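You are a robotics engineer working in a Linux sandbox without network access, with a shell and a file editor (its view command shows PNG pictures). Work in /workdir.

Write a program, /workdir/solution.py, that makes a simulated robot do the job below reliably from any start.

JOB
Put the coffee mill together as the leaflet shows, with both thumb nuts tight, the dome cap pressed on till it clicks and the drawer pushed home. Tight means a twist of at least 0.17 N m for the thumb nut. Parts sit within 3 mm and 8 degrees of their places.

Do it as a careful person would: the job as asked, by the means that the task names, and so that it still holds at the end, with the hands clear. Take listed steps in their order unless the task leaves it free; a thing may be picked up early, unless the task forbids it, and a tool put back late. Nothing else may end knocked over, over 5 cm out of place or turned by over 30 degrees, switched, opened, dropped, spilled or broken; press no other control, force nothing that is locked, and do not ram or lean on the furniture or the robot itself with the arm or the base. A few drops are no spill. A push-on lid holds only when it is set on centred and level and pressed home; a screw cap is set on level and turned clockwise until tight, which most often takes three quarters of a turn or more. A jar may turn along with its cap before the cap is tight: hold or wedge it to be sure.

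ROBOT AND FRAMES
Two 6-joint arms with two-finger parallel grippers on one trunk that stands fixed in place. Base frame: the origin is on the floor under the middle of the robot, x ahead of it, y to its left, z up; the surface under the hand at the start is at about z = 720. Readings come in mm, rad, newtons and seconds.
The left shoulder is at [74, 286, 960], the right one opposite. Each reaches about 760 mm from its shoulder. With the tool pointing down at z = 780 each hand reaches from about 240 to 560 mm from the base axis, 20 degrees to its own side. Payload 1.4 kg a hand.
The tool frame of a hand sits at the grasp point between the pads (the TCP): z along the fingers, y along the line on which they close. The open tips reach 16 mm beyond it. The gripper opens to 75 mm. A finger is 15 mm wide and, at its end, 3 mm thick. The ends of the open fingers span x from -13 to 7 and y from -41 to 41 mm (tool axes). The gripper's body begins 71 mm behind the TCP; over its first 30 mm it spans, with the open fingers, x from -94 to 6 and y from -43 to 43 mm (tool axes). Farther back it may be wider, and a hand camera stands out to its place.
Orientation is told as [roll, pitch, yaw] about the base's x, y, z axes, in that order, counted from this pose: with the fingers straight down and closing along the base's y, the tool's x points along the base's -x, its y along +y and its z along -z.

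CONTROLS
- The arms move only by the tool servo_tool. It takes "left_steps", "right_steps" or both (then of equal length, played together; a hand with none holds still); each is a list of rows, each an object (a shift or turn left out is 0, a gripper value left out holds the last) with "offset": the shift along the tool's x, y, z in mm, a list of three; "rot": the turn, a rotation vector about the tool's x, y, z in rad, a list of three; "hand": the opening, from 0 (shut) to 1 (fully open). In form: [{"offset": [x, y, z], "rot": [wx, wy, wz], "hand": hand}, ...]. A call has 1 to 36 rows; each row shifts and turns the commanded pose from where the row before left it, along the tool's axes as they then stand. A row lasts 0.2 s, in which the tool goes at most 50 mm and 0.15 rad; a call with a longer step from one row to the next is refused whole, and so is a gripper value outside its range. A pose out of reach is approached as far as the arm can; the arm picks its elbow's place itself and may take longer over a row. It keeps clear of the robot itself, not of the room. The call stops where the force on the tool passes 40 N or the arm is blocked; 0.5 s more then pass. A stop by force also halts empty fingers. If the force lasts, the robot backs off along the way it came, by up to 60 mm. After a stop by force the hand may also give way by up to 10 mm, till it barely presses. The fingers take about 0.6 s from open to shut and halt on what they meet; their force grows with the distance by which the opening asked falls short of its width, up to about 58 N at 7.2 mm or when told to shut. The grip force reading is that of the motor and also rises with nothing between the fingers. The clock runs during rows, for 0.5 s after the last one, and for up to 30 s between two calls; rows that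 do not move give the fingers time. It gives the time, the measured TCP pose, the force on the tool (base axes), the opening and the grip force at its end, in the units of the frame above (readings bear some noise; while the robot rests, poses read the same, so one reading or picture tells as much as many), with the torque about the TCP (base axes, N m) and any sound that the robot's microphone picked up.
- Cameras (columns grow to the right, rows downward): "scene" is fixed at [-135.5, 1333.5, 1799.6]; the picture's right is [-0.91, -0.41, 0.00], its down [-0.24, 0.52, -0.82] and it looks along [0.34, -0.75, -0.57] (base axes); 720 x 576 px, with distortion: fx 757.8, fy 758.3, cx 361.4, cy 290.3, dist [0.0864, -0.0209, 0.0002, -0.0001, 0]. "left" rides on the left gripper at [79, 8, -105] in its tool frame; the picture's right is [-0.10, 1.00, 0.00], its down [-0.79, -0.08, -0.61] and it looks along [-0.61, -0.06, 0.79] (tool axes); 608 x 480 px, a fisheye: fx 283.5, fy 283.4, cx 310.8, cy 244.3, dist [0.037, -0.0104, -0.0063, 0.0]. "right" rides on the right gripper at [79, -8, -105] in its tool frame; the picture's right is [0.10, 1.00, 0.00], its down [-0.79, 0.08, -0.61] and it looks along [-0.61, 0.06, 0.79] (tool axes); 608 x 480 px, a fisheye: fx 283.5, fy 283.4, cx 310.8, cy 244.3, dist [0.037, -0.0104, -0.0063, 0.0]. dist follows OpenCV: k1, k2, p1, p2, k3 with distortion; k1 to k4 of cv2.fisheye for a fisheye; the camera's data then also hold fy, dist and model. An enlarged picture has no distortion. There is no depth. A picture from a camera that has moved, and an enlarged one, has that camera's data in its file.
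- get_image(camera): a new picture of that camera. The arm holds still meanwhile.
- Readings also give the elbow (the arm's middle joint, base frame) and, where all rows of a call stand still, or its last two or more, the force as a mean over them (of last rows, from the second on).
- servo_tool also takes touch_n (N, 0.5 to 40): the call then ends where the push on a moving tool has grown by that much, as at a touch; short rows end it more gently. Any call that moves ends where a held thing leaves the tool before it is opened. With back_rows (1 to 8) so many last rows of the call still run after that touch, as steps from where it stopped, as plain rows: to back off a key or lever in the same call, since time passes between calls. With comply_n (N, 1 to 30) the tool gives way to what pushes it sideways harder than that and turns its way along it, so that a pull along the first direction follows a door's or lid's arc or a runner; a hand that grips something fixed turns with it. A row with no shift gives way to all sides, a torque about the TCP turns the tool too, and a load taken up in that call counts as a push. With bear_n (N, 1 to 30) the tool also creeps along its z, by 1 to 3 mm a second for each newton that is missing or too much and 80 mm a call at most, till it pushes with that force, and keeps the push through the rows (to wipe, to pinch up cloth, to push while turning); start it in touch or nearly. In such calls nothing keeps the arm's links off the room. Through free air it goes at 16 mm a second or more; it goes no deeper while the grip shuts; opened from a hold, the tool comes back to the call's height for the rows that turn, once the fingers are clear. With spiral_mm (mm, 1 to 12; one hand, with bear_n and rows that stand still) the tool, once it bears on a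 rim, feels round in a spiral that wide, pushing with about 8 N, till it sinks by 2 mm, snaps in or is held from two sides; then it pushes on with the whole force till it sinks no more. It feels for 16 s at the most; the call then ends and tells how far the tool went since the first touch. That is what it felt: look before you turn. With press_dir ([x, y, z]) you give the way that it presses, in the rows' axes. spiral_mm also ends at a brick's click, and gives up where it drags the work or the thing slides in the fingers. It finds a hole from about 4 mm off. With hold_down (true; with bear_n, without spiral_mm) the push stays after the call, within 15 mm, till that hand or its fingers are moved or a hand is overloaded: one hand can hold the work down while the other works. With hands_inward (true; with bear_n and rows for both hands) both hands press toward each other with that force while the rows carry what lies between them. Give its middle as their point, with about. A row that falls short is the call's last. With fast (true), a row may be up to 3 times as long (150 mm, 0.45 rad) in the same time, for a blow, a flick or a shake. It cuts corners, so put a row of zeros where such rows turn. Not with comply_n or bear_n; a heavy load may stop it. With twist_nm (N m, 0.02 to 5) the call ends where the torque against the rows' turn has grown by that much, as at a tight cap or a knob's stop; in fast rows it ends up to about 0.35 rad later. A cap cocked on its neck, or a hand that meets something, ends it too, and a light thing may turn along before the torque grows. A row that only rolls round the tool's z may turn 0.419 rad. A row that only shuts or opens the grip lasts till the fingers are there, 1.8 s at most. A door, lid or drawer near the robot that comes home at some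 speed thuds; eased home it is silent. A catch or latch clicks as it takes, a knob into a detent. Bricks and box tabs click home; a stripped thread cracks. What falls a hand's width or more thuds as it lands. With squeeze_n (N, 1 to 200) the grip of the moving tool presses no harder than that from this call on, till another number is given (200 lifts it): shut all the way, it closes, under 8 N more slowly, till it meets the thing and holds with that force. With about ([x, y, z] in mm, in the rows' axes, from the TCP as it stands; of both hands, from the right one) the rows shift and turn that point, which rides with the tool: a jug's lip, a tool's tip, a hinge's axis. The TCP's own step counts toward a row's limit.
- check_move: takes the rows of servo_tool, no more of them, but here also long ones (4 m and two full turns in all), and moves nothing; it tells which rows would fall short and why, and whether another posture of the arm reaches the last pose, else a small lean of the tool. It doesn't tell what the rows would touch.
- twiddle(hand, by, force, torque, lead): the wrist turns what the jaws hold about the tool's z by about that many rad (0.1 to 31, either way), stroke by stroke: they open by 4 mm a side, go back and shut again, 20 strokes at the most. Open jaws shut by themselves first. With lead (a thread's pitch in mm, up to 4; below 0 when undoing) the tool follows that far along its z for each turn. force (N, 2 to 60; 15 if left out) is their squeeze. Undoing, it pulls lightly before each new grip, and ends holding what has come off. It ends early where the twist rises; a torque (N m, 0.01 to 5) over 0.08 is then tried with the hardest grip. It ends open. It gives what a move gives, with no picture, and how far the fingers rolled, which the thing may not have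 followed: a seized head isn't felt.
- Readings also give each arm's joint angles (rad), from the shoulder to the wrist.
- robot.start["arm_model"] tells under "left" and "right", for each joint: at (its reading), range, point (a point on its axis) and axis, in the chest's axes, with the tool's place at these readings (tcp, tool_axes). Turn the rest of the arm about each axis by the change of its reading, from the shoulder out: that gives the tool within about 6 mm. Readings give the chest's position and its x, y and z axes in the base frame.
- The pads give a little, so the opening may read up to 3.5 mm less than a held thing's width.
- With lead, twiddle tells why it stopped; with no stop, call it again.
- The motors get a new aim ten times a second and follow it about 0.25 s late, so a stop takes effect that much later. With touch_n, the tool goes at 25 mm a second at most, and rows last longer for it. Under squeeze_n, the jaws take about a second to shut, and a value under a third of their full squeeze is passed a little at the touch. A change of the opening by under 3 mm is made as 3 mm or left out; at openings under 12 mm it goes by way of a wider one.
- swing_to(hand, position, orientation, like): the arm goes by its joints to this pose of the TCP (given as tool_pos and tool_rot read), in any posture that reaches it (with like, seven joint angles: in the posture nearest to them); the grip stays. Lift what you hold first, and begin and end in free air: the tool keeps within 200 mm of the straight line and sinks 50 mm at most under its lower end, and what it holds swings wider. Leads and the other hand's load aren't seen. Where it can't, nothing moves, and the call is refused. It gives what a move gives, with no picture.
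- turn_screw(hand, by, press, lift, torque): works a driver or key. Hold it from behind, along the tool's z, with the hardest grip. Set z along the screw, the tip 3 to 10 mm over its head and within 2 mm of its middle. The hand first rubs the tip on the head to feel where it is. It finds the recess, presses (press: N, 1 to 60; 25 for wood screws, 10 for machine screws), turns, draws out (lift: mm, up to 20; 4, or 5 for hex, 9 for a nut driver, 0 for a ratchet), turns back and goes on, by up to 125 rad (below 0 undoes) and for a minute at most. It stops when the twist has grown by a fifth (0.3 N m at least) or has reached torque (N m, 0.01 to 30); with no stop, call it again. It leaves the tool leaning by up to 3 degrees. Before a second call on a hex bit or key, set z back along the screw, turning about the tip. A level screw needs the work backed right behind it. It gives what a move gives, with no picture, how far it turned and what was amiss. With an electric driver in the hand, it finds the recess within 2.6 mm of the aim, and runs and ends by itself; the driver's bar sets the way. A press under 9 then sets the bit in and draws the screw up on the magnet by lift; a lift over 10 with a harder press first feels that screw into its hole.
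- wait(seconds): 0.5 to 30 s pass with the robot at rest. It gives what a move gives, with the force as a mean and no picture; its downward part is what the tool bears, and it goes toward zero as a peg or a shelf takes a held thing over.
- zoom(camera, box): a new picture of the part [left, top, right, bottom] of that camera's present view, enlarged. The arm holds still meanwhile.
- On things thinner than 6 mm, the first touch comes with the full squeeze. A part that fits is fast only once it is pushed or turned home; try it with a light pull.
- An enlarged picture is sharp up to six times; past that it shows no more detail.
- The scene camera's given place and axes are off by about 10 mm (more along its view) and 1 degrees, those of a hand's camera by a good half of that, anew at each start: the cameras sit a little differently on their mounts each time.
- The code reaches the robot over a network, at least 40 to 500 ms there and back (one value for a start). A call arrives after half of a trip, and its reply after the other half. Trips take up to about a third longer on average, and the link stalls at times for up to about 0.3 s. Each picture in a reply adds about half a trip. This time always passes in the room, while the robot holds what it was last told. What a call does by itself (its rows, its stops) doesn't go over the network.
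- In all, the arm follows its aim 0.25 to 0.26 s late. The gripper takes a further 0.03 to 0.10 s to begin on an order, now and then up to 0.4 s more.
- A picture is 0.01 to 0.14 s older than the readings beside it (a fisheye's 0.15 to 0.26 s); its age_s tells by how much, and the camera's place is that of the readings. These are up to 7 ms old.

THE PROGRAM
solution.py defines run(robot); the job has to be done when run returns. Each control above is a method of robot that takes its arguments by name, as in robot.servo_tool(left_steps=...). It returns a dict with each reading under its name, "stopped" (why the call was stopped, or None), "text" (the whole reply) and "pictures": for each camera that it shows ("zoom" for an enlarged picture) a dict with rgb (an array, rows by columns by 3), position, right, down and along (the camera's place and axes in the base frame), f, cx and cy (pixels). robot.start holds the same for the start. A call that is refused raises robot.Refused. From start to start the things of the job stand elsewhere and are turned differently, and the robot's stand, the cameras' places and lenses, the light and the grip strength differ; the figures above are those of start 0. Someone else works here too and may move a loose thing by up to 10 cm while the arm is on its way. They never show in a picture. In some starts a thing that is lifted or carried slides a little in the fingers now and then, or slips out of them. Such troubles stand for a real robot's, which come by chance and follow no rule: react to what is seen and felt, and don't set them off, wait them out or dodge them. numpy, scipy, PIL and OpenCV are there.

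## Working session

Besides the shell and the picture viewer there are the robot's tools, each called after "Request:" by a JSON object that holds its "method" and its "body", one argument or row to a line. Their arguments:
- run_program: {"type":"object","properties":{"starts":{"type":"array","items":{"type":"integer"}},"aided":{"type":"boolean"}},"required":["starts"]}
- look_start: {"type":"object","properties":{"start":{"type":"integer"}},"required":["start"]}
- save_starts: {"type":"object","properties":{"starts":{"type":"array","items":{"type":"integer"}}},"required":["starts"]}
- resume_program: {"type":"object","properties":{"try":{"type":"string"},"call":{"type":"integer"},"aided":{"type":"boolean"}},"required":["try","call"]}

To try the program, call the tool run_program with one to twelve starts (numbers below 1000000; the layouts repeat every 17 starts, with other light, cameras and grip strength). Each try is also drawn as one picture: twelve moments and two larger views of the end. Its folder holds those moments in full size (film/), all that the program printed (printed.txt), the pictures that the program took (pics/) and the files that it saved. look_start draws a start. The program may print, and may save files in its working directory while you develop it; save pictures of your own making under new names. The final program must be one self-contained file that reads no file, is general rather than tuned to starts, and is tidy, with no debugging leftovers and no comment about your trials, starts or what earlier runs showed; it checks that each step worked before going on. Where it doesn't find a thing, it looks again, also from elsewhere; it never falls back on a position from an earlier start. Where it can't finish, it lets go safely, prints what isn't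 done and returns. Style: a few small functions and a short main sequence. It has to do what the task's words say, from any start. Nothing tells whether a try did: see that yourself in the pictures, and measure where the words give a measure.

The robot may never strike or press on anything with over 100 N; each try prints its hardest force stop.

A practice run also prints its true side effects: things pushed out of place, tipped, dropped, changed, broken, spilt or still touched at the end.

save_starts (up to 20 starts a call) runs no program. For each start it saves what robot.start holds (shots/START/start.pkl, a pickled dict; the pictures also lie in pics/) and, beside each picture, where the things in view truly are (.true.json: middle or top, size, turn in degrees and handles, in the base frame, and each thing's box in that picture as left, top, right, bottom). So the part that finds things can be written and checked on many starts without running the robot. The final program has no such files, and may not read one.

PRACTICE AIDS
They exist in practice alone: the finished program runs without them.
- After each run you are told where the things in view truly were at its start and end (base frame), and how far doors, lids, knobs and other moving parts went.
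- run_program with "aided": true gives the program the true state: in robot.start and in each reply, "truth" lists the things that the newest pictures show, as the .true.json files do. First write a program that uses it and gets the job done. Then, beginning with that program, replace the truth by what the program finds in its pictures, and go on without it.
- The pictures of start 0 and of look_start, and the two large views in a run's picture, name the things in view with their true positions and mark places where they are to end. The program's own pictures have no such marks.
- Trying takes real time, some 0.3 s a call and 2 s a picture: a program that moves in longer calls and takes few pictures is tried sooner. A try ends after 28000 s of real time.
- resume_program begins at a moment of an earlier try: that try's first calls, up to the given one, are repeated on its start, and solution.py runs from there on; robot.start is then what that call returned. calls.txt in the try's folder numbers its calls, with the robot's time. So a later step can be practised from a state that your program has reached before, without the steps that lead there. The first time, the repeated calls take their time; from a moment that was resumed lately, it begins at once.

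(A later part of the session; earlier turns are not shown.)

```bash
cd /workdir; cat src/h_find.py src/i_hand.py
```

```text
# ---------------------------------------------------------------- finding the parts

SHARP, FOUND, SMALL = .24, .68, 20
AREA = (-350, 112, -520, 540)
LOOKOUTS = np.array([(-190, -230), (-20, -170), (-70, 230), (-170, 10), (-30, -320), (-80, 400)])
BOARD_SHAPE = Shape([box(*BOARD_EDGES, TABLE, BOARD)], 2)
HAND_SKIN = surface([*fingers(0), box(-101, 11, -60, 60, -110, -66)], 2.5)


def silhouette(view, points, grow):
    mask, u = np.zeros(view.size[::-1], np.uint8), view.project(points)
    mask[tuple(u[view.holds(u, 0)].astype(int).T[::-1])] = 1
    return cv2.dilate(mask, disc(grow)) > 0


def from_above(view, mask):
    """A mask of the picture, laid on the cells of the bench."""
    places = cell_places()
    u = view.project(np.dstack([places, ground(places) + 5])).astype(np.float32)
    return cv2.remap(mask.astype(np.uint8), u, None, cv2.INTER_NEAREST)


def sharp_edges(shop, arm, view):
    """The pixels on sharp edges other than those of hand, board and case. Blue and green heaps become obstacles."""
    hand = silhouette(view, apply(arm.pose(), HAND_SKIN), 12)
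    board, _ = refine([(view, BOARD_SHAPE, shop.covers(arm))], np.eye(4), NEAR / 2 + [2, 2, 0, 0, 0, 0])
    bench = silhouette(view, apply(board, BOARD_SHAPE.points), 3) | silhouette(view, apply(shop.mill.pose(), CASE_POINTS), 6)
    rim = length(np.moveaxis(np.indices(hand.shape), 0, -1) - view.centre[::-1]) > view.focus
    heap = cv2.morphologyEx((view.tones[..., 1:].max(2) - view.tones[..., 0] > .6).astype(np.uint8), cv2.MORPH_OPEN, disc(4))
    mound = np.minimum(60, CELL * cv2.distanceTransform(from_above(view, heap & ~hand), cv2.DIST_L2, 3))
    shop.heights = np.maximum(shop.heights, ground(cell_places()) + mound)
    slope = length(np.dstack([cv2.Sobel(view.tones, cv2.CV_32F, k, 1 - k) / 4 for k in (0, 1)]))
    return (slope > SHARP) & ~(hand | bench | rim | (cv2.dilate(heap, disc(9)) > 0))


def blobs(view, mask):
    """The centre and the radius of each patch of the mask that lies on the bench."""
    places = cell_places()
    count, labels = cv2.connectedComponents(cv2.morphologyEx(from_above(view, mask) * within(places, AREA), cv2.MORPH_CLOSE, disc(5)))
    patches = [places[labels == k].astype(np.float32) for k in range(1, count)]
    return [np.hstack(cv2.minEnclosingCircle(patch)) for patch in patches if len(patch) > 8]


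def resting_poses(part, rest, spot, eye):
    """The poses of the part, lying flat or leaning on the board's edge, in which its middle is seen in line with spot."""
    sides = np.abs(spot[[0, 0, 1, 1]] - BOARD_EDGES)
    axis, steepest = [-Y, Y, X, -X][sides.argmin()], min(.55, 13 / part.radius) * (sides.min() < part.radius + 10)
    turns = part.turns if abs(rest[2, 2]) > .9 else 1
    poses = []
    for slope in np.linspace(0, steepest, 1 + int(steepest / .2 + .5)):
        for yaw in np.arange(0, 2 * np.pi / turns, min(.53, 21 / part.radius, .27 if turns == 12 else 1)):
            T = pose(spot) @ spin(axis, slope) @ spin(Z, yaw) @ rest @ pose(-part.middle)
            height = apply(grounded(part, T), part.middle)[2] - spot[2]
            poses.append(grounded(part, pose((eye - spot) * height / (eye - spot)[2]) @ T))
    return poses


def match(view, part, guesses, sigma, covers):
    """How much of the view the part explains round the guesses, by its edges and its colour, and its pose."""
    T, score = fit(view, part.shape, guesses, sigma, covers, 4, 1200 * len(guesses) + 3000)
    i, P, _, _ = view.contour(part.shape, T, covers)
    if part.radius < SMALL and len(i):
        u = view.project(.75 * P + .25 * apply(T, part.middle)).astype(int)
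        warmth = np.median(view.tones[u[:, 1], u[:, 0]] @ [1, 0, -1]) - 1.1
        score -= .08 + .25 * np.clip(.2 + (warmth if part.name == 'collar' else -warmth), 0, 1)
    score -= .02 * (1 - T[2, 2]) ** 2
    log(f'|{part.name} {lean(T) * 57.3:.0f} {score:.2f}', end='')  # DEV
    return (score > FOUND) * (score - .5) * np.sqrt(part.shape.weights[i].sum() * part.shape.step), T


def recognise(shop, arm, view, spot, radius, parts):
    """For each kind among the parts, and each way it may lie, how well it explains a patch: (evidence, part, pose)."""
    results = []
    for part in {p.name: p for p in parts}.values():
        spread = 3 + .25 * radius + .4 * max(0, part.radius - radius)
        covers = [cover for cover in shop.covers(arm, part) if length(cover[1][:3, 3] - spot) > 12 or radius > 0]
        for rest in part.rests:
            evidence, T = match(view, part, resting_poses(part, rest, spot, view.place[:3, 3]), (spread, spread, 2.5, .1, .1, .13), covers)
            results.append((evidence, part, T))
    return sorted(results, key=lambda result: -result[0])


def overlook(shop, centre, swivel, height, tilt):
    """Brings the nearer hand to where its camera overlooks the bench round centre."""
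    arm = min(shop.arms, key=lambda a: length(centre - a.errors[6:8]))
    yaw = np.arctan2(*(centre - arm.errors[6:8])[::-1]) + swivel
    shop.travel(arm, drawn_in(arm, tool([*centre, height], yaw, tilt) @ pose(50 * X)), 0)
    return arm


def scan(shop, centre, swivel):
    """Looks down on the bench round centre and identifies the things that are new there, the largest first."""
    arm = overlook(shop, centre, swivel, 130, .1)
    view, tried = arm.look(), []
    sharp = sharp_edges(shop, arm, view)
    note_scan(shop, arm, view, sharp)  # DEV
    for _ in range(15):
        for part in shop.known():
            sharp &= ~silhouette(view, apply(part.pose, part.points), 6)
        new = [blob for blob in blobs(view, sharp) if length(blob[:2] - centre) < 240 and all(length(blob - old) > 6 for old in tried)]
        if not new:
            return
        *place, radius = max(new, key=lambda blob: blob[2])
        tried.append([*place, radius])
        spot = np.r_[place, ground(np.array(place)) + 5]
        parts = sorted((p for p in shop.parts if p.carrier is None and p.radius < 2 * radius + 40), key=lambda p: -p.evidence)
        close = arm.look(spot, radius + 40)
        better = [result for result in recognise(shop, arm, close, spot, radius, parts) if result[0] > result[1].evidence]
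        note_found(shop, arm, close, spot, radius, better[0] if better else (0, None, None))  # DEV
        if better:
            evidence, part, T = better[0]
            part.evidence, part.pose = evidence, T


def search_mill(shop, part, swivel):
    """Looks where the case stands, and for the part in its seat or on top of the mill."""
    arm = overlook(shop, shop.mill.pose()[:2, 3], swivel, 150, .3)
    arm.grip(OPEN)
    shop.see_mill(arm, wide=True)
    if part.local is None:
        view, covers, top = arm.look(shop.mill.pose()[:3, 3], 110), shop.covers(arm), shop.terrain().heights
        seated = pose(np.outer(np.linspace(0, 1.2, 8), shop.mill.pose()[:3, :3] @ part.way_out())) @ part.goal(shop, 0)
        spots = apply(shop.mill.pose(), np.array([(x, y, 0) for x in range(-50, 51, 25) for y in range(-50, 51, 25)]))
        lying = [pose(spot) @ spin(Z, RNG.uniform(0, 7)) @ rest @ pose(-part.middle) for spot in spots for rest in [*part.rests, *part.rests[1:]]]
        lying = [lifted(T, np.percentile(top[cells(apply(T, part.points))] - apply(T, part.points)[:, 2], 80)) for T in lying]
        evidence, T = max(match(view, part, seated, ABOUT, covers), match(view, part, lying, (12, 12, 5, .2, .2, .4), covers), key=lambda r: r[0])
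        if evidence > 0:
            part.evidence, part.pose = evidence, T


def find(shop, part):
    """Looks for the part where it was last seen and then all over the bench, from new places each time round."""
    for spread in (0, 1, 1):
        near = [] if part.last_seen is None else [part.last_seen[:2]]
        if near and length(near[0] - shop.mill.pose()[:2, 3]) < 130 or spread:
            search_mill(shop, part, spread * RNG.uniform(-.6, .6))
        for centre in [*near, *sorted(LOOKOUTS, key=lambda c: length(c - near[0]) if near else 0)]:
            if part.local is not None:
                return
            scan(shop, centre + spread * RNG.uniform(-50, 50, 2), spread * RNG.uniform(-.7, .7))


def see_to_pick(shop, arm, part):
    """Looks closely at a part before it is taken. Small parts are alike from afar, so it may prove to be another."""
    view, spot = arm.look(part.centre(), part.radius + 15), part.centre()
    if part.radius < SMALL and spot[2] < BOARD + 20:
        rivals = sorted((p for p in shop.parts if p.carrier is None and p.radius < SMALL), key=lambda p: p is part or -p.evidence)
        evidence, other, T = recognise(shop, arm, view, spot, 0, rivals)[0]
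        log()  # DEV
        if evidence > 0 and (other is not part or abs(lean(T) - lean(part.pose)) > .6):
            part.forget()
            other.evidence, other.pose = np.inf, T
            raise Trouble(f'what was taken for the {part.name} is a {other.name}, or lies otherwise')
    if not shop.see(arm, part, [ABOUT], view):
        raise Moved(part)


# ---------------------------------------------------------------- choosing grasps and places

Plan = namedtuple('Plan', 'cost arm grasp seat place')
NO_PLAN = Plan(np.inf, None, None, None, None)
LANE = (-205, -60, -58, 58)


def cheapest(plans):
    return min(plans, key=lambda plan: plan.cost, default=NO_PLAN)


def in_lane(shop, P):
    """Which points lie where the drawer has to pass."""
    return within(apply(inv(shop.mill.pose()), P), LANE)


def in_the_way(shop, part):
    """The loose parts that have to be put aside before this one can go in."""
    others = [(p, apply(p.pose, p.points)) for p in shop.known(part) if p.carrier is None]
    return [p for p, P in others if isinstance(part, Drawer) and (in_lane(shop, P) & (P[:, 2] > BOARD + 2)).any()]


def neighbours(shop, part):
    """The loose parts that lie close by this one, the nearest first."""
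    gaps = {p: length(p.centre() - part.centre()) - p.radius - part.radius for p in shop.known(part) if p.carrier is None}
    return sorted((p for p in gaps if gaps[p] < 40), key=gaps.get)


def free_spots(shop, terrain, part, count):
    """Level, bare spots with room round them, spread over the part of the bench that the hands reach."""
    places = cell_places()
    bare = (terrain.heights < ground(places) + 1) & ~in_lane(shop, np.dstack([places, terrain.heights]))
    level = cv2.morphologyEx(ground(places), cv2.MORPH_GRADIENT, disc(1)) == 0
    room, flat = (cv2.distanceTransform(m.astype(np.uint8), cv2.DIST_L2, 3) * CELL for m in (bare, level))
    reach = np.min([np.abs(length(places - arm.errors[6:8]) - 400) for arm in shop.arms], 0)
    merit = np.minimum(room - part.radius, 60) - .2 * reach - .3 * np.maximum(0, np.abs(places[..., 1]) - 250)
    merit -= .5 * np.maximum(0, -200 - places[..., 0])
    merit[(room < part.radius + 10) | (flat < part.radius + 5)] = -np.inf
    spots = []
    while len(spots) < count and np.isfinite(merit.max()):
        spots.append(places[np.unravel_index(merit.argmax(), CELLS)])
        merit[length(places - spots[-1]) < 90] = -np.inf
    return spots


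class Planner:
    """Finds the easiest way to get a part into the mill, directly or by way of a place on the bench."""

    def __init__(self, shop, part):
        self.shop, self.part, self.terrain = shop, part, shop.terrain(part)
        self.seating = {arm: self.seating_costs(arm) for arm in shop.arms}

    def seating_costs(self, arm):
        """For each grasp and each seat, the cost of putting the part in."""
        part = self.part
        costs = np.full((len(part.grasps), part.turns), np.inf)
        i = np.flatnonzero(np.isfinite(part.shut_out(np.eye(4))))
        starts, ends = (places @ part.grasps[i, None] for places in part.way_in(self.shop))
        costs[i] = effort(arm, self.terrain, ends, part.widths[i, None] + LOOSE, starts)
        steepness = unit(apply(part.grasps, arm.camera()[:3, 3]) - part.grasps[:, :3, 3])[:, 2]
        costs += 25 * np.maximum(0, steepness - .8)[:, None]
        return costs + isinstance(part, Drawer) * 4 * (np.pi - lean(part.grasps[:, None])) ** 2

    def picking_costs(self, arm, place, costs):
        """The costs of the grasps, with that of picking the part up from the place added."""
        i = np.flatnonzero(np.isfinite(costs))
        T, costs = place @ self.part.grasps[i], costs + self.part.flaws
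        costs[i] += effort(arm, self.terrain, T, self.part.widths[i] + self.part.slack, lifted(T, 25))
        return costs

    def direct(self, place):
        plans, shut_out = [], self.part.shut_out(place)
        for arm, seating in self.seating.items():
            costs = self.picking_costs(arm, place, seating.min(1) + shut_out)
            k = costs.argmin()
            plans.append(Plan(costs[k], arm, k, self.part.seats[seating[k].argmin()], None))
        return cheapest(plans)

    def placing(self, arm, place, grasps, widths, costs):
        """The best of the grasps for setting the part down at the place, where it may sway the last bit by itself."""
        alike = place @ spin(Z, circle(self.part.turns))[:, None] @ grasps
        sways = np.array([0, -.15, .15, -.3, .3])
        T = alike[lean(alike).round(3).argmax(0), np.arange(len(grasps)), None] @ spin(Y, sways)
        total = costs[:, None] + 25 * sways ** 2 + effort(arm, self.terrain, T, widths[:, None] + LOOSE, lifted(T, 25))
        k, j = np.unravel_index(total.argmin(), total.shape)
        return Plan(total[k, j], arm, k, None, grounded(self.part, T[k, j] @ inv(grasps[k])))

    def places(self, rest):
        return [grounded(self.part, pose([*spot, 0]) @ spin(Z, yaw + RNG.uniform(0, .5)) @ rest @ pose(-self.part.middle))
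                for spot in free_spots(self.shop, self.terrain, self.part, 6) for yaw in circle(10)]

    def detour(self, rest):
        """A place on the bench, in that rest, from which the part is easier to get in, and the grasp that takes it there."""
        part, plans, places = self.part, [], self.places(rest)
        later = [min(self.direct(place).cost, 40 + 10 * place[0, 2]) + 5 * lean(rest) for place in places]
        fits = (lean(rest @ spin(Z, circle(part.turns))[:, None] @ part.grasps) > 1.85).any(0)
        shut_out = np.where(fits, part.shut_out(part.pose), np.inf)
        for arm in self.shop.arms:
            costs = self.picking_costs(arm, part.pose, shut_out)
            i = np.argsort(costs)[:min(150, np.isfinite(costs).sum())]
            for place, cost in zip(places, later):
                if len(i) and cost < cheapest(plans).cost:
                    plan = self.placing(arm, place, part.grasps[i], part.widths[i], costs[i] + cost)
                    plans.append(plan._replace(grasp=i[plan.grasp]))
        return cheapest(plans)

    def lay_down(self, arm):
        """The best place for the part as it lies in the hand, upright if that can be."""
        grasp, width = inv(self.part.local)[None], np.array([self.part.width])
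        return cheapest(self.placing(arm, place, grasp, width, 10 * lean(place[None]))
                        for rest in self.part.rests for place in self.places(rest))

    def best(self, aside):
        """The direct way if it is easy and the part is not just to be put aside, else the easiest of all."""
        plan = NO_PLAN if aside else self.direct(self.part.pose)
        for rest in self.part.rests[lean(self.part.rests) < 2.1]:
            if plan.cost > 10 + 10 * lean(rest):
                plan = cheapest([plan, self.detour(rest)])
        return plan


def plan_for(shop, part, aside=False):
    """Plans the part's next move, with the fingers opened less where there is little room."""
    planner, options = Planner(shop, part), []
    for slack, handicap in (SLACK, 0), (SLACK / 2, 15):
        for T in part.readings():
            if not options or min(option[0] for option in options) > 10 + handicap:
                part.slack, part.pose = slack, T
                plan = planner.best(aside)
                options.append((plan.cost + handicap, plan, slack, T))
    _, plan, part.slack, part.pose = min(options, key=lambda option: option[0])
    return plan


# ---------------------------------------------------------------- picking up and setting down

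def reach_for(shop, arm, part, grasp, gap):
    """Brings the open hand round the part, steering it by what its camera sees."""
    planned = part.pose
    shop.travel(arm, lifted(planned @ grasp, 32), gap)
    see_to_pick(shop, arm, part)
    if length(diff(part.pose, planned)[:3]) > 14 or length(diff(part.pose, planned)[3:]) > .3:
        raise Trouble(f'the {part.name} lies otherwise than it seemed')
    arm.settle(lifted(part.pose @ grasp, 20), 2, height=6)
    for _ in range(3):
        arm.settle(part.pose @ grasp, 1.2)
        if not shop.see(arm, part):
            raise Moved(part)
        log('   off', diff(arm.pose(), part.pose @ grasp) * DEG)  # DEV
        if length(diff(arm.pose(), part.pose @ grasp)[:3]) < 2.2:
            break


def pick(shop, part, plan):
    """Takes the part and lifts it."""
    arm, width = plan.arm, part.widths[plan.grasp]
    reach_for(shop, arm, part, part.grasps[plan.grasp], width + 1.3 * part.slack)
    part.hand_to(arm)
    part.width = width
    arm.grip(0, FIRM)
    log('   gap', arm.gap())  # DEV
    arm.force = part.weight * Z
    above = lifted(arm.pose(), 30)
    arm.go(above, step=5)
    arm.settle(above, 6)
    shop.see_held(arm)


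def release(shop, arm, rise=28):
    """Lets the held part go where it is and rises clear of it."""
    part = shop.held(arm)
    arm.relax()
    part.hand_to(None)
    arm.grip(part.width + LOOSE)
    arm.settle(lifted(arm.pose(), rise), 5)
    return part


def set_down(shop, arm, place):
    """Lowers the held part over the place till it rests, and lets it go."""
    part = shop.held(arm)
    shop.travel(arm, lifted(place @ inv(part.local), 18))
    T, heights = lifted(place @ inv(part.local), 18), [np.inf, np.inf]
    while len(heights) < 20 and heights[-2] - arm.pose()[2, 3] > 3:
        heights.append(arm.pose()[2, 3])
        T = lifted(T, -6)
        arm.go(T, step=3)
    log('   set down', np.array(heights[2:]), diff(part.pose, place) * DEG)  # DEV
    release(shop, arm)
    part.pose = grounded(part, upright_or_resting(part, part.pose))
    if not shop.see(arm, part):
        raise Moved(part)


def upright_or_resting(part, T):
    """The pose into which the part sways when it is let go at T."""
    ups = part.rests[:, 2, :3] if part.turns == 1 else (part.rests[:, None] @ spin(Z, circle(part.turns)))[..., 2, :3].reshape(-1, 3)
    up = T[:3, :3] @ ups[(ups @ T[2, :3]).argmax()]
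    centre = apply(T, part.middle)
    return pose(centre, turn(np.cross(up, Z))) @ pose(-centre) @ T
```

```bash
cd /workdir; cat src/j_steps.py src/k_job.py src/z_dev.py
```

```text
# ---------------------------------------------------------------- putting parts in from above

def tool_for(shop, arm, height):
    """The tool pose that has the held part at that height over its seat."""
    part = shop.held(arm)
    return part.goal(shop, height) @ inv(part.local)


def line_up(shop, arm, target, within=.9):
    """Looks and corrects until the tool is at target(), a pose that depends on what is seen. Gives whether it is near."""
    for k in range(4):
        shop.see_mill(arm)
        error = diff(arm.pose(), target())
        log('   line up', error * DEG)  # DEV
        if length(error[:2]) < within and abs(error[2]) < 3 and length(error[3:]) < .025 or k == 3:
            return length(error[:2]) < 3
        arm.settle(target(), .7 * within, height=2.5)


def feel_round(shop, arm, width):
    """Presses lightly and rubs the part to and fro over the way in, along the arm, while it sweeps across."""
    part = shop.held(arm)
    T, centre = tool_for(shop, arm, part.miss(shop)[2]), part.pose[:3, 3]
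    along = unit((centre - arm.errors[6:9]) * [1, 1, 0])
    phase = circle(36)[1:]
    rub = np.sin(6 * phase) * (3 + .3 * width) * np.minimum(1, phase[::-1] / 1.2)
    shifts = np.outer(rub, along) + np.outer(np.sin(phase) * width, np.cross(Z, along))
    arm.force = (part.weight - 2) * Z
    arm.go(T)
    arm.go(*(pose(shift) @ turned(T, part.twist * np.sin(3 * a), centre) for shift, a in zip(shifts, phase)), T)
    arm.trim(LEVEL)


def descend(shop, arm, goal):
    """Lowers the held part toward the height goal over its seat, in small steps at first. Gives whether it got there."""
    part = shop.held(arm)
    arm.force = part.weight * Z
    aim = start = height = part.miss(shop)[2]
    while height > goal + (1 if goal <= part.entry else 3):
        if height - aim > 7 + part.weight / 2:
            return False
        aim = max(aim - (4 if start - height < 12 else 9), min(aim - 3, goal))
        arm.go(tool_for(shop, arm, aim), step=2.5)
        log('   sink', part.miss(shop) * DEG, arm.read('wrist_force'))  # DEV
        if part.miss(shop)[2] < height - 1.5:
            arm.trim(LEVEL)
        height = part.miss(shop)[2]
    return True


def sink(shop, arm, goal):
    """Works the held part down to the height goal over its seat. Gives whether it got there."""
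    part, widths = shop.held(arm), [2, 3, 5, 7]
    while not descend(shop, arm, goal):
        if len(widths) < 4 or part.miss(shop)[2] < goal + 4:
            shop.see_mill(arm)
            shop.see_held(arm)
        log('   stuck', part.miss(shop) * DEG)  # DEV
        if part.miss(shop)[2] < goal + 2:
            break
        if not widths:
            return False
        feel_round(shop, arm, widths.pop(0))
        log('   felt', part.miss(shop) * DEG, arm.read('wrist_force'), 'bias', arm.bias[:3])  # DEV
    return True


def enter(shop, arm):
    """Lowers the held part from halt to halt into its seat. Gives whether it is seen to be there."""
    part = shop.held(arm)
    for height, goal in zip(part.halts, [*part.halts[1:], part.entry]):
        lined_up = height > 80 or line_up(shop, arm, lambda: tool_for(shop, arm, height))
        if not (lined_up and sink(shop, arm, goal)):
            return False
    shop.see_mill(arm)
    shop.see_held(arm)
    log('   entered', part.miss(shop) * DEG)  # DEV
    return length(part.miss(shop)[:2]) < 4.5


def lower_in(shop, arm):
    """Brings the held part over its seat, lines it up and lowers it in."""
    part = shop.held(arm)
    shop.travel(arm, tool_for(shop, arm, part.halts[0] + 8))
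    for _ in range(3):
        shop.see_mill(arm)
        shop.see_held(arm)
        arm.settle(tool_for(shop, arm, part.halts[0]), 1, height=2.5)
        if enter(shop, arm):
            return
        arm.force, arm.bias = part.weight * Z, np.zeros(6)
        arm.go(lifted(arm.pose(), 12), tool_for(shop, arm, part.halts[0] + 12), step=5)
        arm.resync()
    raise Trouble(f'the {part.name} does not go in')


def press_on(shop, arm, clicks):
    """Presses the held cap straight down in short pushes, each harder than the last, till it clicks."""
    cap = shop.held(arm)
    checkpoint(shop, 'cap_on')  # DEV
    arm.force = -4 * Z
    arm.go(tool_for(shop, arm, 2))
    T = tool_for(shop, arm, 0)
    for force in 14, 20, 26, 32, 38:
        ramp = np.linspace(force, 4, int(np.ceil((force - 4) / 5.5)), endpoint=False)
        forces = np.outer(np.r_[ramp[::-1], ramp, 4], -Z)
        if arm.clicks > clicks or length(cap.miss(shop)[:3]) > 10:
            return
        arm.play([T] * len(forces), forces=forces)
        log('   press', force, cap.miss(shop) * DEG, arm.read('wrist_force'), arm.gap())  # DEV


def aim_crank(shop, crank):
    """Turns the crank by its knob till it points the way that the leaflet shows."""
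    def wrong_by():
        return np.clip(heading(inv(shop.mill.pose() @ crank.seat) @ crank.pose), -.7, .7)

    for _ in range(7):
        log('   crank off', wrong_by() * 57.3, 'lean', lean(crank.pose) * 57.3)  # DEV
        if abs(wrong_by()) < .05:
            return
        i = np.flatnonzero((crank.grasps[:, 0, 3] > 50) & np.isfinite(crank.shut_out(crank.pose)))
        T, terrain = crank.pose @ crank.grasps[i], shop.terrain(crank)
        costs = [crank.flaws[i] + effort(arm, terrain, T, 40, turned(T, -wrong_by(), crank.pose[:3, 3])) for arm in shop.arms]
        side, k = np.unravel_index(np.argmin(costs), np.shape(costs))
        arm = shop.arms[side]
        reach_for(shop, arm, crank, crank.grasps[i[k]], 40)
        shop.see_mill(arm)
        arm.grip(18)
        arc = turned(arm.pose(), np.linspace(0, -wrong_by(), 6)[1:], crank.pose[:3, 3])
        crank.pose = turned(crank.pose, -wrong_by(), crank.pose[:3, 3])
        arm.go(*arc, step=5)
        arm.settle(arc[-1], 1, 2, height=5)
        arm.grip(40)
        arm.settle(lifted(arm.pose(), 25), 5)
        shop.see_mill(arm)
        if not shop.see(arm, crank):
            raise Moved(crank)
    raise Trouble('the crank does not stay turned')


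# ---------------------------------------------------------------- the drawer

def slide_in(shop, arm):
    """Enters the drawer corner first, straightens it and slides it in as far as the fingers allow."""
    part = shop.held(arm)

    def target(x, y, z, yaw):
        swing = pose(92 * X) @ spin(Z, yaw) @ spin(Y, np.interp(x, [-80, -65], [.04, .01])) @ pose(-92 * X)
        return shop.mill.pose() @ pose([x, y, z]) @ part.seat @ swing @ inv(part.local)

    shop.travel(arm, target(-116, 0, 25, 0))
    shop.see_mill(arm)
    shop.see_held(arm)
    arm.settle(target(-120, 3, 7, .11), 1.5)
    arm.go(target(-104, 3, 7, .11))
    line_up(shop, arm, lambda: target(-104, 3, 5, .11), 1.2)
    arm.bias[2] = 0
    for x, y, yaw in (-104, 3, .11), (-96, 3, .11), (-90, 3, .11), (-90, -3, .11), (-82, -2, .055), (-74, -1, 0), (-66, 0, 0), (-58, 0, 0), (-50, 0, 0):
        T = target(x, y, -5, yaw)
        for k in range(3):
            arm.go(T, step=4)
            if length(diff(T, arm.pose())[:2]) < 1.5:
                break
            arm.trim(LEVEL)
        log('   slide', x, k, part.miss(shop) * DEG, arm.read('wrist_force'))  # DEV
        if length(diff(T, arm.pose())[:2]) > 6:
            break
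    shop.see_mill(arm)
    if not part.is_in(shop):
        arm.relax()
        arm.go(pose([-25, 0, 0]) @ arm.pose(), target(-120, 0, 10, 0), step=5)
        raise Trouble('the drawer does not go in')


def push_home(shop, drawer):
    """Pushes on the drawer's knob with the side of a shut finger, in short steps."""
    def pusher(arm, out):
        knob = np.array([out - 26.3, 0, 22.8])
        return (shop.mill.pose() @ drawer.seat @ pose(knob) @ spin(Y, -.25) @ tool((0, 0, 0), -arm.sign * np.pi / 2, .3)
                @ pose([5, -5.1 * arm.sign, -2]))

    if drawer.miss(shop)[0] > -1.2:
        return
    start, terrain = drawer.miss(shop)[0] - 22, shop.terrain(drawer)
    arm = min(shop.arms, key=lambda a: effort(a, terrain, pusher(a, start)[None], 0, pusher(a, 0)[None])[0])
    shop.travel(arm, pusher(arm, start), 0)
    out, stalls = np.inf, 0
    while stalls < 5:
        shop.see_mill(arm)
        if not shop.see(arm, drawer):
            raise Moved(drawer)
        sagging = drawer.miss(shop)[0] < min(out + 1, -25)
        stalls, out = stalls + (drawer.miss(shop)[0] < out + 1), drawer.miss(shop)[0]
        log('   drawer out', drawer.miss(shop) * DEG, arm.read('wrist_force'))  # DEV
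        if out > -1.2:
            break
        if sagging:
            arm.bias = np.zeros(6)
            arm.settle(lifted(pusher(arm, out - 6), -7), 2)
            arm.go(lifted(pusher(arm, out + 6), -7), step=4)
        arm.settle(lifted(pusher(arm, min(out + 20, 3.5)), 2 * sagging), 2, 4)
        finger = (inv(shop.mill.pose()) @ (arm.pose() - pusher(arm, 0)))[0, 3]
        drawer.pose = pose(shop.mill.pose()[:3, 0] * np.clip(finger - out, 0, -out)) @ drawer.pose
    arm.bias = np.zeros(6)
    arm.go(pusher(arm, out - 22))
    if out < -2.5:
        raise Trouble('the drawer sticks')


# ---------------------------------------------------------------- the nuts

NUT_OPEN, NUT_LIGHT, NUT_FIRM, PITCH = 38, 20.5, 16, 1.15


def best_stroke(shop, nut):
    """The arm, the grasp and the first and last heading of a long, easy stroke on the nut."""
    terrain, headings, strokes = shop.terrain(nut), np.radians(np.arange(180, -181, -5)), []
    for arm in shop.arms:
        for tilt in np.radians(np.arange(0, 61, 6)):
            grasp = tool((0, 0, 9), 0., tilt) @ pose(-np.array(pad_spots(tilt, 10)[2]))
            T = shop.mill.pose() @ pose(nut.seat[:3, 3] + 2 * Z) @ spin(Z, headings) @ grasp
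            costs = effort(arm, terrain, T, NUT_OPEN, T) + np.where((arm.room(T) > [.15, .15, .25, .15, .15, .15]).all(1), 0, 30)
            for steps in range(3, 19):
                worst = np.lib.stride_tricks.sliding_window_view(costs, steps + 1).max(1)
                k = worst.argmin()
                strokes.append((worst[k] + 130 / steps, arm, grasp, headings[k], headings[k + steps]))
    return min(strokes, key=lambda stroke: stroke[0])[1:]


def stroke(arm, poses, firm):
    """Grips the nut, turns it through the poses, lets go and turns back. Gives whether the nut withstood the turn."""
    arm.force = -1.5 * Z
    stopped = arm.play(poses[[0, *range(len(poses))]], NUT_FIRM if firm else NUT_LIGHT, twist_nm=.25 if firm else .15)
    withstood = bool(stopped) or length(diff(arm.pose(), poses[-1])[:2]) > 5
    log('   firm' if firm else '   light', 'gap', arm.gap(), 'off', diff(arm.pose(), poses[-1]) * DEG, 'M', arm.read('wrist_torque')[2], 'grip', arm.read('finger_force'), withstood)  # DEV
    if withstood:
        arm.relax()
        arm.grip(NUT_OPEN)
    else:
        arm.force = 0 * Z
        arm.play(poses[[-1, *range(len(poses) - 1, -1, -1 - firm), 0]], NUT_OPEN)
        arm.trim(.5 * EVERY)
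    return withstood


def tighten(shop, nut):
    """Screws the nut down with long, light strokes and then short, firm ones, till it has twice withstood those."""
    arm, grasp, first, last = best_stroke(shop, nut)
    log('stroke', arm.side, 'tilt', 180 - lean(grasp) * 57.3, first * 57.3, last * 57.3)  # DEV

    def at(angles):
        return pose(nut.pose[:3, 3], shop.mill.pose()[:3, :3]) @ spin(Z, angles) @ grasp

    def look():
        shop.see_mill(arm)
        if not (shop.see(arm, nut) and nut.is_in(shop)):
            raise Moved(nut)

    astride, withstood, proofs = False, False, 0
    for _ in range(22):
        if not astride:
            shop.travel(arm, lifted(at(first), 18), NUT_OPEN)
            look()
        arm.settle(at(first), 1.5, 3)
        look()
        for _ in range(6):
            astride = arm.settle(at(first), 2.2, 3, height=2.5)
            if not astride:
                log('   astray', diff(arm.pose(), at(first)) * DEG)  # DEV
                break
            firm = withstood or nut.miss(shop)[2] < 1.8
            angle = min(first - last, .7 if firm else 2)
            withstood = stroke(arm, at(np.linspace(first, first - angle, 2 + int(angle / (.08 if firm else .13)))), firm)
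            proofs = (proofs + firm) * withstood
            if withstood:
                astride = False
                break
            nut.pose = lifted(nut.pose, -np.clip(nut.miss(shop)[2], 0, PITCH * angle / 2 / np.pi))
        if proofs == 2:
            break
    arm.settle(lifted(arm.pose(), 25), 5)
    look()
    if proofs < 2 or nut.miss(shop)[2] > 3.5:
        raise Trouble('the nut is not down')


# ---------------------------------------------------------------- the job

SIGHTS = [((-200, 200, 190), -.3, .2), ((-150, 130, 120), -1., 0.), ((-170, 20, 100), .3, .1),
          ((-60, 200, 130), -1.2, .3), ((-30, 20, 70), -.5, .7)]
TRIES = 11


def calibrate(shop, arm):
    """Learns how the camera sits on the hand and, from several views of the bench, how the arm errs."""
    camera_known = False
    for k, (place, yaw, tilt) in enumerate(3 * SIGHTS):
        place = np.multiply(place, [1, arm.sign, 1]) + (k >= len(SIGHTS)) * RNG.uniform([-40, -40, 0], 40)
        shop.travel(arm, drawn_in(arm, tool(place, yaw * arm.sign, tilt)))
        camera_known = camera_known or arm.calibrate_camera()
        if camera_known and arm.find_bench() and len(arm.sightings) == len(SIGHTS):
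            log(arm.side, k, arm.lens[:3, 3], arm.errors[:6] * 57, arm.errors[6:9], arm.errors[9:] * 57)  # DEV
            return
    raise Trouble('the case is nowhere to be seen')


def prepare(shop):
    for arm in shop.arms:
        calibrate(shop, arm)
    checkpoint(shop, 'cal')  # DEV
    for k, centre in enumerate(LOOKOUTS):
        if k < 3 or len(shop.known()) < len(shop.parts):
            scan(shop, centre, 0)
    checkpoint(shop, 'found')  # DEV


def empty_hand(shop, arm):
    """Sets down what the hand still holds, or notes that it is gone."""
    part = shop.held(arm)
    if arm.force.any() or arm.applied[:3].any():
        arm.relax()
    if part is not None and arm.gap() < 1.5:
        part.forget()
    elif part is not None:
        arm.force = part.weight * Z
        if length(part.miss(shop)[:3]) < 115:
            arm.settle(pose(shop.mill.pose()[:3, :3] @ part.way_out()) @ arm.pose(), 6)
        slid = [lifted(arm.pose() @ spin(Y, a) @ part.local, -d) for d in np.arange(0, part.radius, 10) for a in (0, -.3, .3, -.6, .6)]
        T, score = fit(arm.look(part.centre(), 2 * part.radius), part.shape, slid, ABOUT, shop.covers(arm, part), 6, 800 * len(slid))
        log('   slid', score, diff(T, part.pose) * DEG)  # DEV
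        part.pose = T if score > SEEN else lifted(part.pose, -part.radius / 2)
        plan = Planner(shop, part).lay_down(arm)
        set_down(shop, arm, plan.place if np.isfinite(plan.cost) else grounded(part, part.pose))
    elif arm.gap() > 1.5 and arm.read('finger_force') > 5:
        arm.grip(arm.gap() + SLACK)


def move(shop, part, plan):
    """Carries the part into the mill, or to the place on the bench that the plan names."""
    if not np.isfinite(plan.cost):
        raise Moved(part)
    G = part.grasps[plan.grasp]  # DEV
    log('PLAN', part.name, plan.arm.side, 'cost', plan.cost, 'G', G[:3, 3], 'tilt', 180 - lean(G) * 57.3, 'w', part.widths[plan.grasp], 'place', None if plan.place is None else plan.place[:3, 3])  # DEV
    pick(shop, part, plan)
    if plan.place is not None:
        return set_down(shop, plan.arm, plan.place)
    part.seat = plan.seat
    checkpoint(shop, f'{part.name}_held')  # DEV
    part.put_in(shop, plan.arm)
    release(shop, plan.arm, 45 if isinstance(part, Drawer) else 28)
    shop.see_mill(plan.arm)
    if not shop.see(plan.arm, part):
        raise Moved(part)
    log('  miss', part.miss(shop) * DEG)  # DEV
    checkpoint(shop, f'{part.name}_in')  # DEV


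def advance(shop, part):
    """Takes the next step that the part needs. Gives whether it is done."""
    for arm in shop.arms:
        empty_hand(shop, arm)
    if shop.mill.lost:
        search_mill(shop, part, RNG.uniform(-.6, .6))
    if part.local is None:
        find(shop, part)
    elif part.is_in(shop):
        part.finish(shop)
        return True
    elif blockers := in_the_way(shop, part):
        move(shop, blockers[0], plan_for(shop, blockers[0], aside=True))
    elif np.isfinite((plan := plan_for(shop, part)).cost) or not neighbours(shop, part):
        move(shop, part, plan)
    else:
        neighbour = neighbours(shop, part)[0]
        move(shop, neighbour, plan_for(shop, neighbour, aside=True))
    return False


def mount(shop, part):
    for _ in range(TRIES):
        try:
            if advance(shop, part):
                part.hand_to(shop.mill)
                checkpoint(shop, f'{shop.parts.index(part)}{part.name}')  # DEV
                return True
        except Trouble as trouble:
            print(f'Trying again: {trouble}.')
            if isinstance(trouble, Moved):
                trouble.part.forget()
    return False


def check_over(shop):
    """Looks once more at the parts that may have shifted since they went in, and sets them right."""
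    for part in shop.part('crank'), shop.part('drawer'):
        arm = overlook(shop, part.centre()[:2] - [40, 0], 0, part.centre()[2] + 110, .5)
        shop.see_mill(arm)
        if not shop.see(arm, part):
            raise Trouble(f'the {part.name} could not be checked at the end')
        log('  final', part.name, part.miss(shop) * DEG)  # DEV
        part.finish(shop)


def withdraw(shop):
    """Lets go of whatever the hands hold and takes them clear."""
    for arm in shop.arms:
        for step in empty_hand, Workshop.park:
            try:
                step(shop, arm)
            except Trouble as trouble:
                print(f'While withdrawing: {trouble}.')


def run(robot):
    shop = Workshop(robot)
    try:
        prepare(shop)
        if all(part.carrier is shop.mill or mount(shop, part) for part in shop.parts):
            check_over(shop)
    except Trouble as trouble:
        print(f'Stopping: {trouble}.')
    withdraw(shop)
    missing = [part.name for part in shop.parts if part.carrier is not shop.mill]
    print(f'Not done: {", ".join(missing)}.' if missing else 'The coffee mill is put together.')


# ================================================================ DEV ONLY
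import pickle, time, os, builtins
np.set_printoptions(precision=1, suppress=True, linewidth=170)
DEG = np.array([1, 1, 1, 57.3, 57.3, 57.3])
DEV = dict(calls=0, n=0, truth={}, pics=0)
_logf = open('log.txt', 'w')
def log(*a, **k):
    builtins.print(*[round(float(x), 2) if isinstance(x, (float, np.floating)) else x for x in a], **k, file=_logf, flush=True)
_call = Arm.call
def call(self, name, **k):
    r = _call(self, name, **k); DEV['calls'] += 1; DEV['t'] = r.get('t', DEV.get('t')); DEV['pics'] += name in ('get_image', 'zoom')
    for t in r.get('truth', []):
        if 'yaw' in t: DEV['truth'].setdefault(t['name'], []).append(t)
    if name not in ('get_image', 'zoom') and (r['stopped'] or 'heard' in r['text']):
        txt = ' | '.join(l for l in r['text'].split('\n') if l and not l.startswith(('left_', 'right_', 'chest', 't:', 'truth', 'stops so')) and 'joints allow' not in l and 'allow a turn' not in l)
        log(f"   #{DEV['calls']} {self.side} {name} F{self.read('wrist_force')} M{np.round(self.read('wrist_torque'),2).tolist()} gap {self.gap()} :: {txt[:200]}")
    return r
Arm.call = call
def draw(view, items, others=()):
    im = np.ascontiguousarray(view.rgb.copy())
    for shape, T in items:
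        for u in view.contour(shape, T, others)[2]:
            cv2.circle(im, tuple(np.round(u * 16).astype(int)), 14, (0, 255, 0), -1, cv2.LINE_AA, 4)
    return im
def slim(view):
    return dict(png=cv2.imencode('.png', view.rgb)[1], place=view.place, f=view.focus, cx=view.centre[0], cy=view.centre[1], dist=view.fisheye, model='fisheye' if view.fisheye is not None else None)
def note(view, shape, T, others, tag, score, before, shop=None):
    DEV['n'] += 1; n = DEV['n']
    cv2.imwrite(f"d{n:03d}_{tag}.jpg", draw(view, [(shape, T)], others)[..., ::-1])
    if DEV.get('keep', True) and (tag != 'mill' or score < .65):
        pickle.dump(dict(tag=tag, view=slim(view), T=T, before=before, others=[([g.astype(np.float32) for g in s.solids], P) for s, P in others if length(P[:3, 3] - T[:3, 3]) < 170]), open(f"o{n:03d}_{tag}.pkl", 'wb'))
    if shop is None: log(f' d{n} {tag} {score:.2f}', diff(T, before) * DEG)
    else:
        C = inv(shop.mill.pose()) @ T
        log(f' d{n} {tag} {score:.2f} at', C[:3, 3], f'lean {lean(T)*57.3:.0f} yaw {heading(C)*57.3:.0f} moved', diff(T, before) * DEG)
def checkpoint(shop, name):
    car = lambda c: None if c is None else 'mill' if c is shop.mill else shop.arms.index(c)
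    d = dict(mill={k: v for k, v in shop.mill.__dict__.items() if k != 'shape'}, shop={k: v for k, v in shop.__dict__.items() if k not in ('arms', 'parts', 'mill')},
             arms=[{k: ({a: b for a, b in v.items() if a != 'pictures'} if k == 'reply' else v) for k, v in a.__dict__.items() if k not in ('robot', 'fisheye')} for a in shop.arms],
             parts=[dict(local=p.local, seat=p.seat, evidence=p.evidence, last_seen=p.last_seen, width=p.width, clicked=getattr(p, 'clicked', 0), slack=p.slack, carrier=car(p.carrier)) for p in shop.parts], lens=[slim(a.fisheye) for a in shop.arms])
    pickle.dump((d, DEV['calls']), open(f'cp_{name}.pkl', 'wb')); log('CHECKPOINT', name, DEV['calls'], 'pics', DEV['pics'], 't', DEV.get('t'), 'cpu', time.process_time())
def restore(robot, path):
    d, DEV['calls'] = pickle.load(open(path, 'rb'))
    class Fake: start = pickle.load(open('/workdir/shots/0/start.pkl', 'rb'))
    shop = Workshop(Fake); shop.__dict__.update(d['shop']); shop.mill.__dict__.update(d['mill'])
    for a, v, l in zip(shop.arms, d['arms'], d['lens']):
        a.__dict__.update(v); a.robot = robot; a.fisheye = View(dict(l, rgb=cv2.imdecode(l['png'], 1)), l['place'])
        if robot: old = a.raw(); a.reply.update(robot.start); log('restore', a.side, diff(a.raw(), old) * DEG)
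    for p, v in zip(shop.parts, d['parts']):
        p.__dict__.update(v); c = v['carrier']; p.carrier = None if c is None else shop.mill if c == 'mill' else shop.arms[c]
    return shop
_run, _make, RESUME = run, prepare, None
def print(*a): log('PRINT', *a); builtins.print(*a)
def prepare(shop):
    if RESUME: shop.__dict__.update(restore(shop.arms[0].robot, RESUME).__dict__)
    else: _make(shop)
def run(robot):
    import traceback; t0 = time.time()
    try: (main if 'main' in globals() else _run)(robot)
    except Exception: log(traceback.format_exc()[-900:]); print('CRASH', traceback.format_exc().strip().split('\n')[-1])
    pickle.dump(DEV['truth'], open('truth.pkl', 'wb'))
    log('END wall', time.time() - t0, 'calls', DEV['calls'], 'pics', DEV['pics'], 't', DEV.get('t'), 'cpu', time.process_time())
def note_scan(shop, arm, view, m):
    DEV['n'] += 1; n = DEV['n']; im = view.rgb.copy(); im[m] = (255, 0, 255)
    for *c, r in blobs(view, m):
        u = view.project(np.c_[np.array(c) + r * np.c_[np.cos(circle(24)), np.sin(circle(24))], np.full(24, -75)]); cv2.polylines(im, [u.astype(np.int32)], True, (0, 255, 0))
    cv2.imwrite(f'd{n:03d}_scan.jpg', im[..., ::-1]); log(f' d{n} scan', arm.side, arm.pose()[:3, 3], 't', DEV.get('t'), 'cpu', time.process_time())
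    pickle.dump(dict(view=slim(view), hand=arm.pose()), open(f's{n:03d}_scan.pkl', 'wb'))
def note_found(shop, arm, view, spot, radius, best):
    DEV['n'] += 1; n = DEV['n']; ev, part, T = best; err = ''
    cv2.imwrite(f'd{n:03d}_spot.jpg', draw(view, [(part.shape, T)] if part else [], shop.covers(arm, part))[..., ::-1])
    pickle.dump(dict(view=slim(view), hand=arm.pose(), spot=spot, radius=radius, known=[(k, p.pose) for k, p in enumerate(shop.parts) if p.local is not None and p is not part], found=part and part.name, T=T), open(f's{n:03d}_spot.pkl', 'wb'))
    tr = DEV['truth']
    if part and 'coffee mill case' in tr:
        case = np.array([*tr['coffee mill case'][0]['centre'][:2], 805.]); c = apply(T, part.middle)
        t = min(((np.array(t['centre']) - case, t['tilt'], nm) for nm, l in tr.items() for t in l[-8:] if nm.split()[-1] == part.name), key=lambda e: length(e[0] - c), default=None)
        if t: err = f'ERR {length(t[0] - c):.0f} lean {lean(T) * 57.3:.0f} true {t[1]:.0f}'
    log(f'\n d{n} spot', spot[:2], f'r {radius:.0f} ->', part and part.name, err, 'cpu', time.process_time())
```

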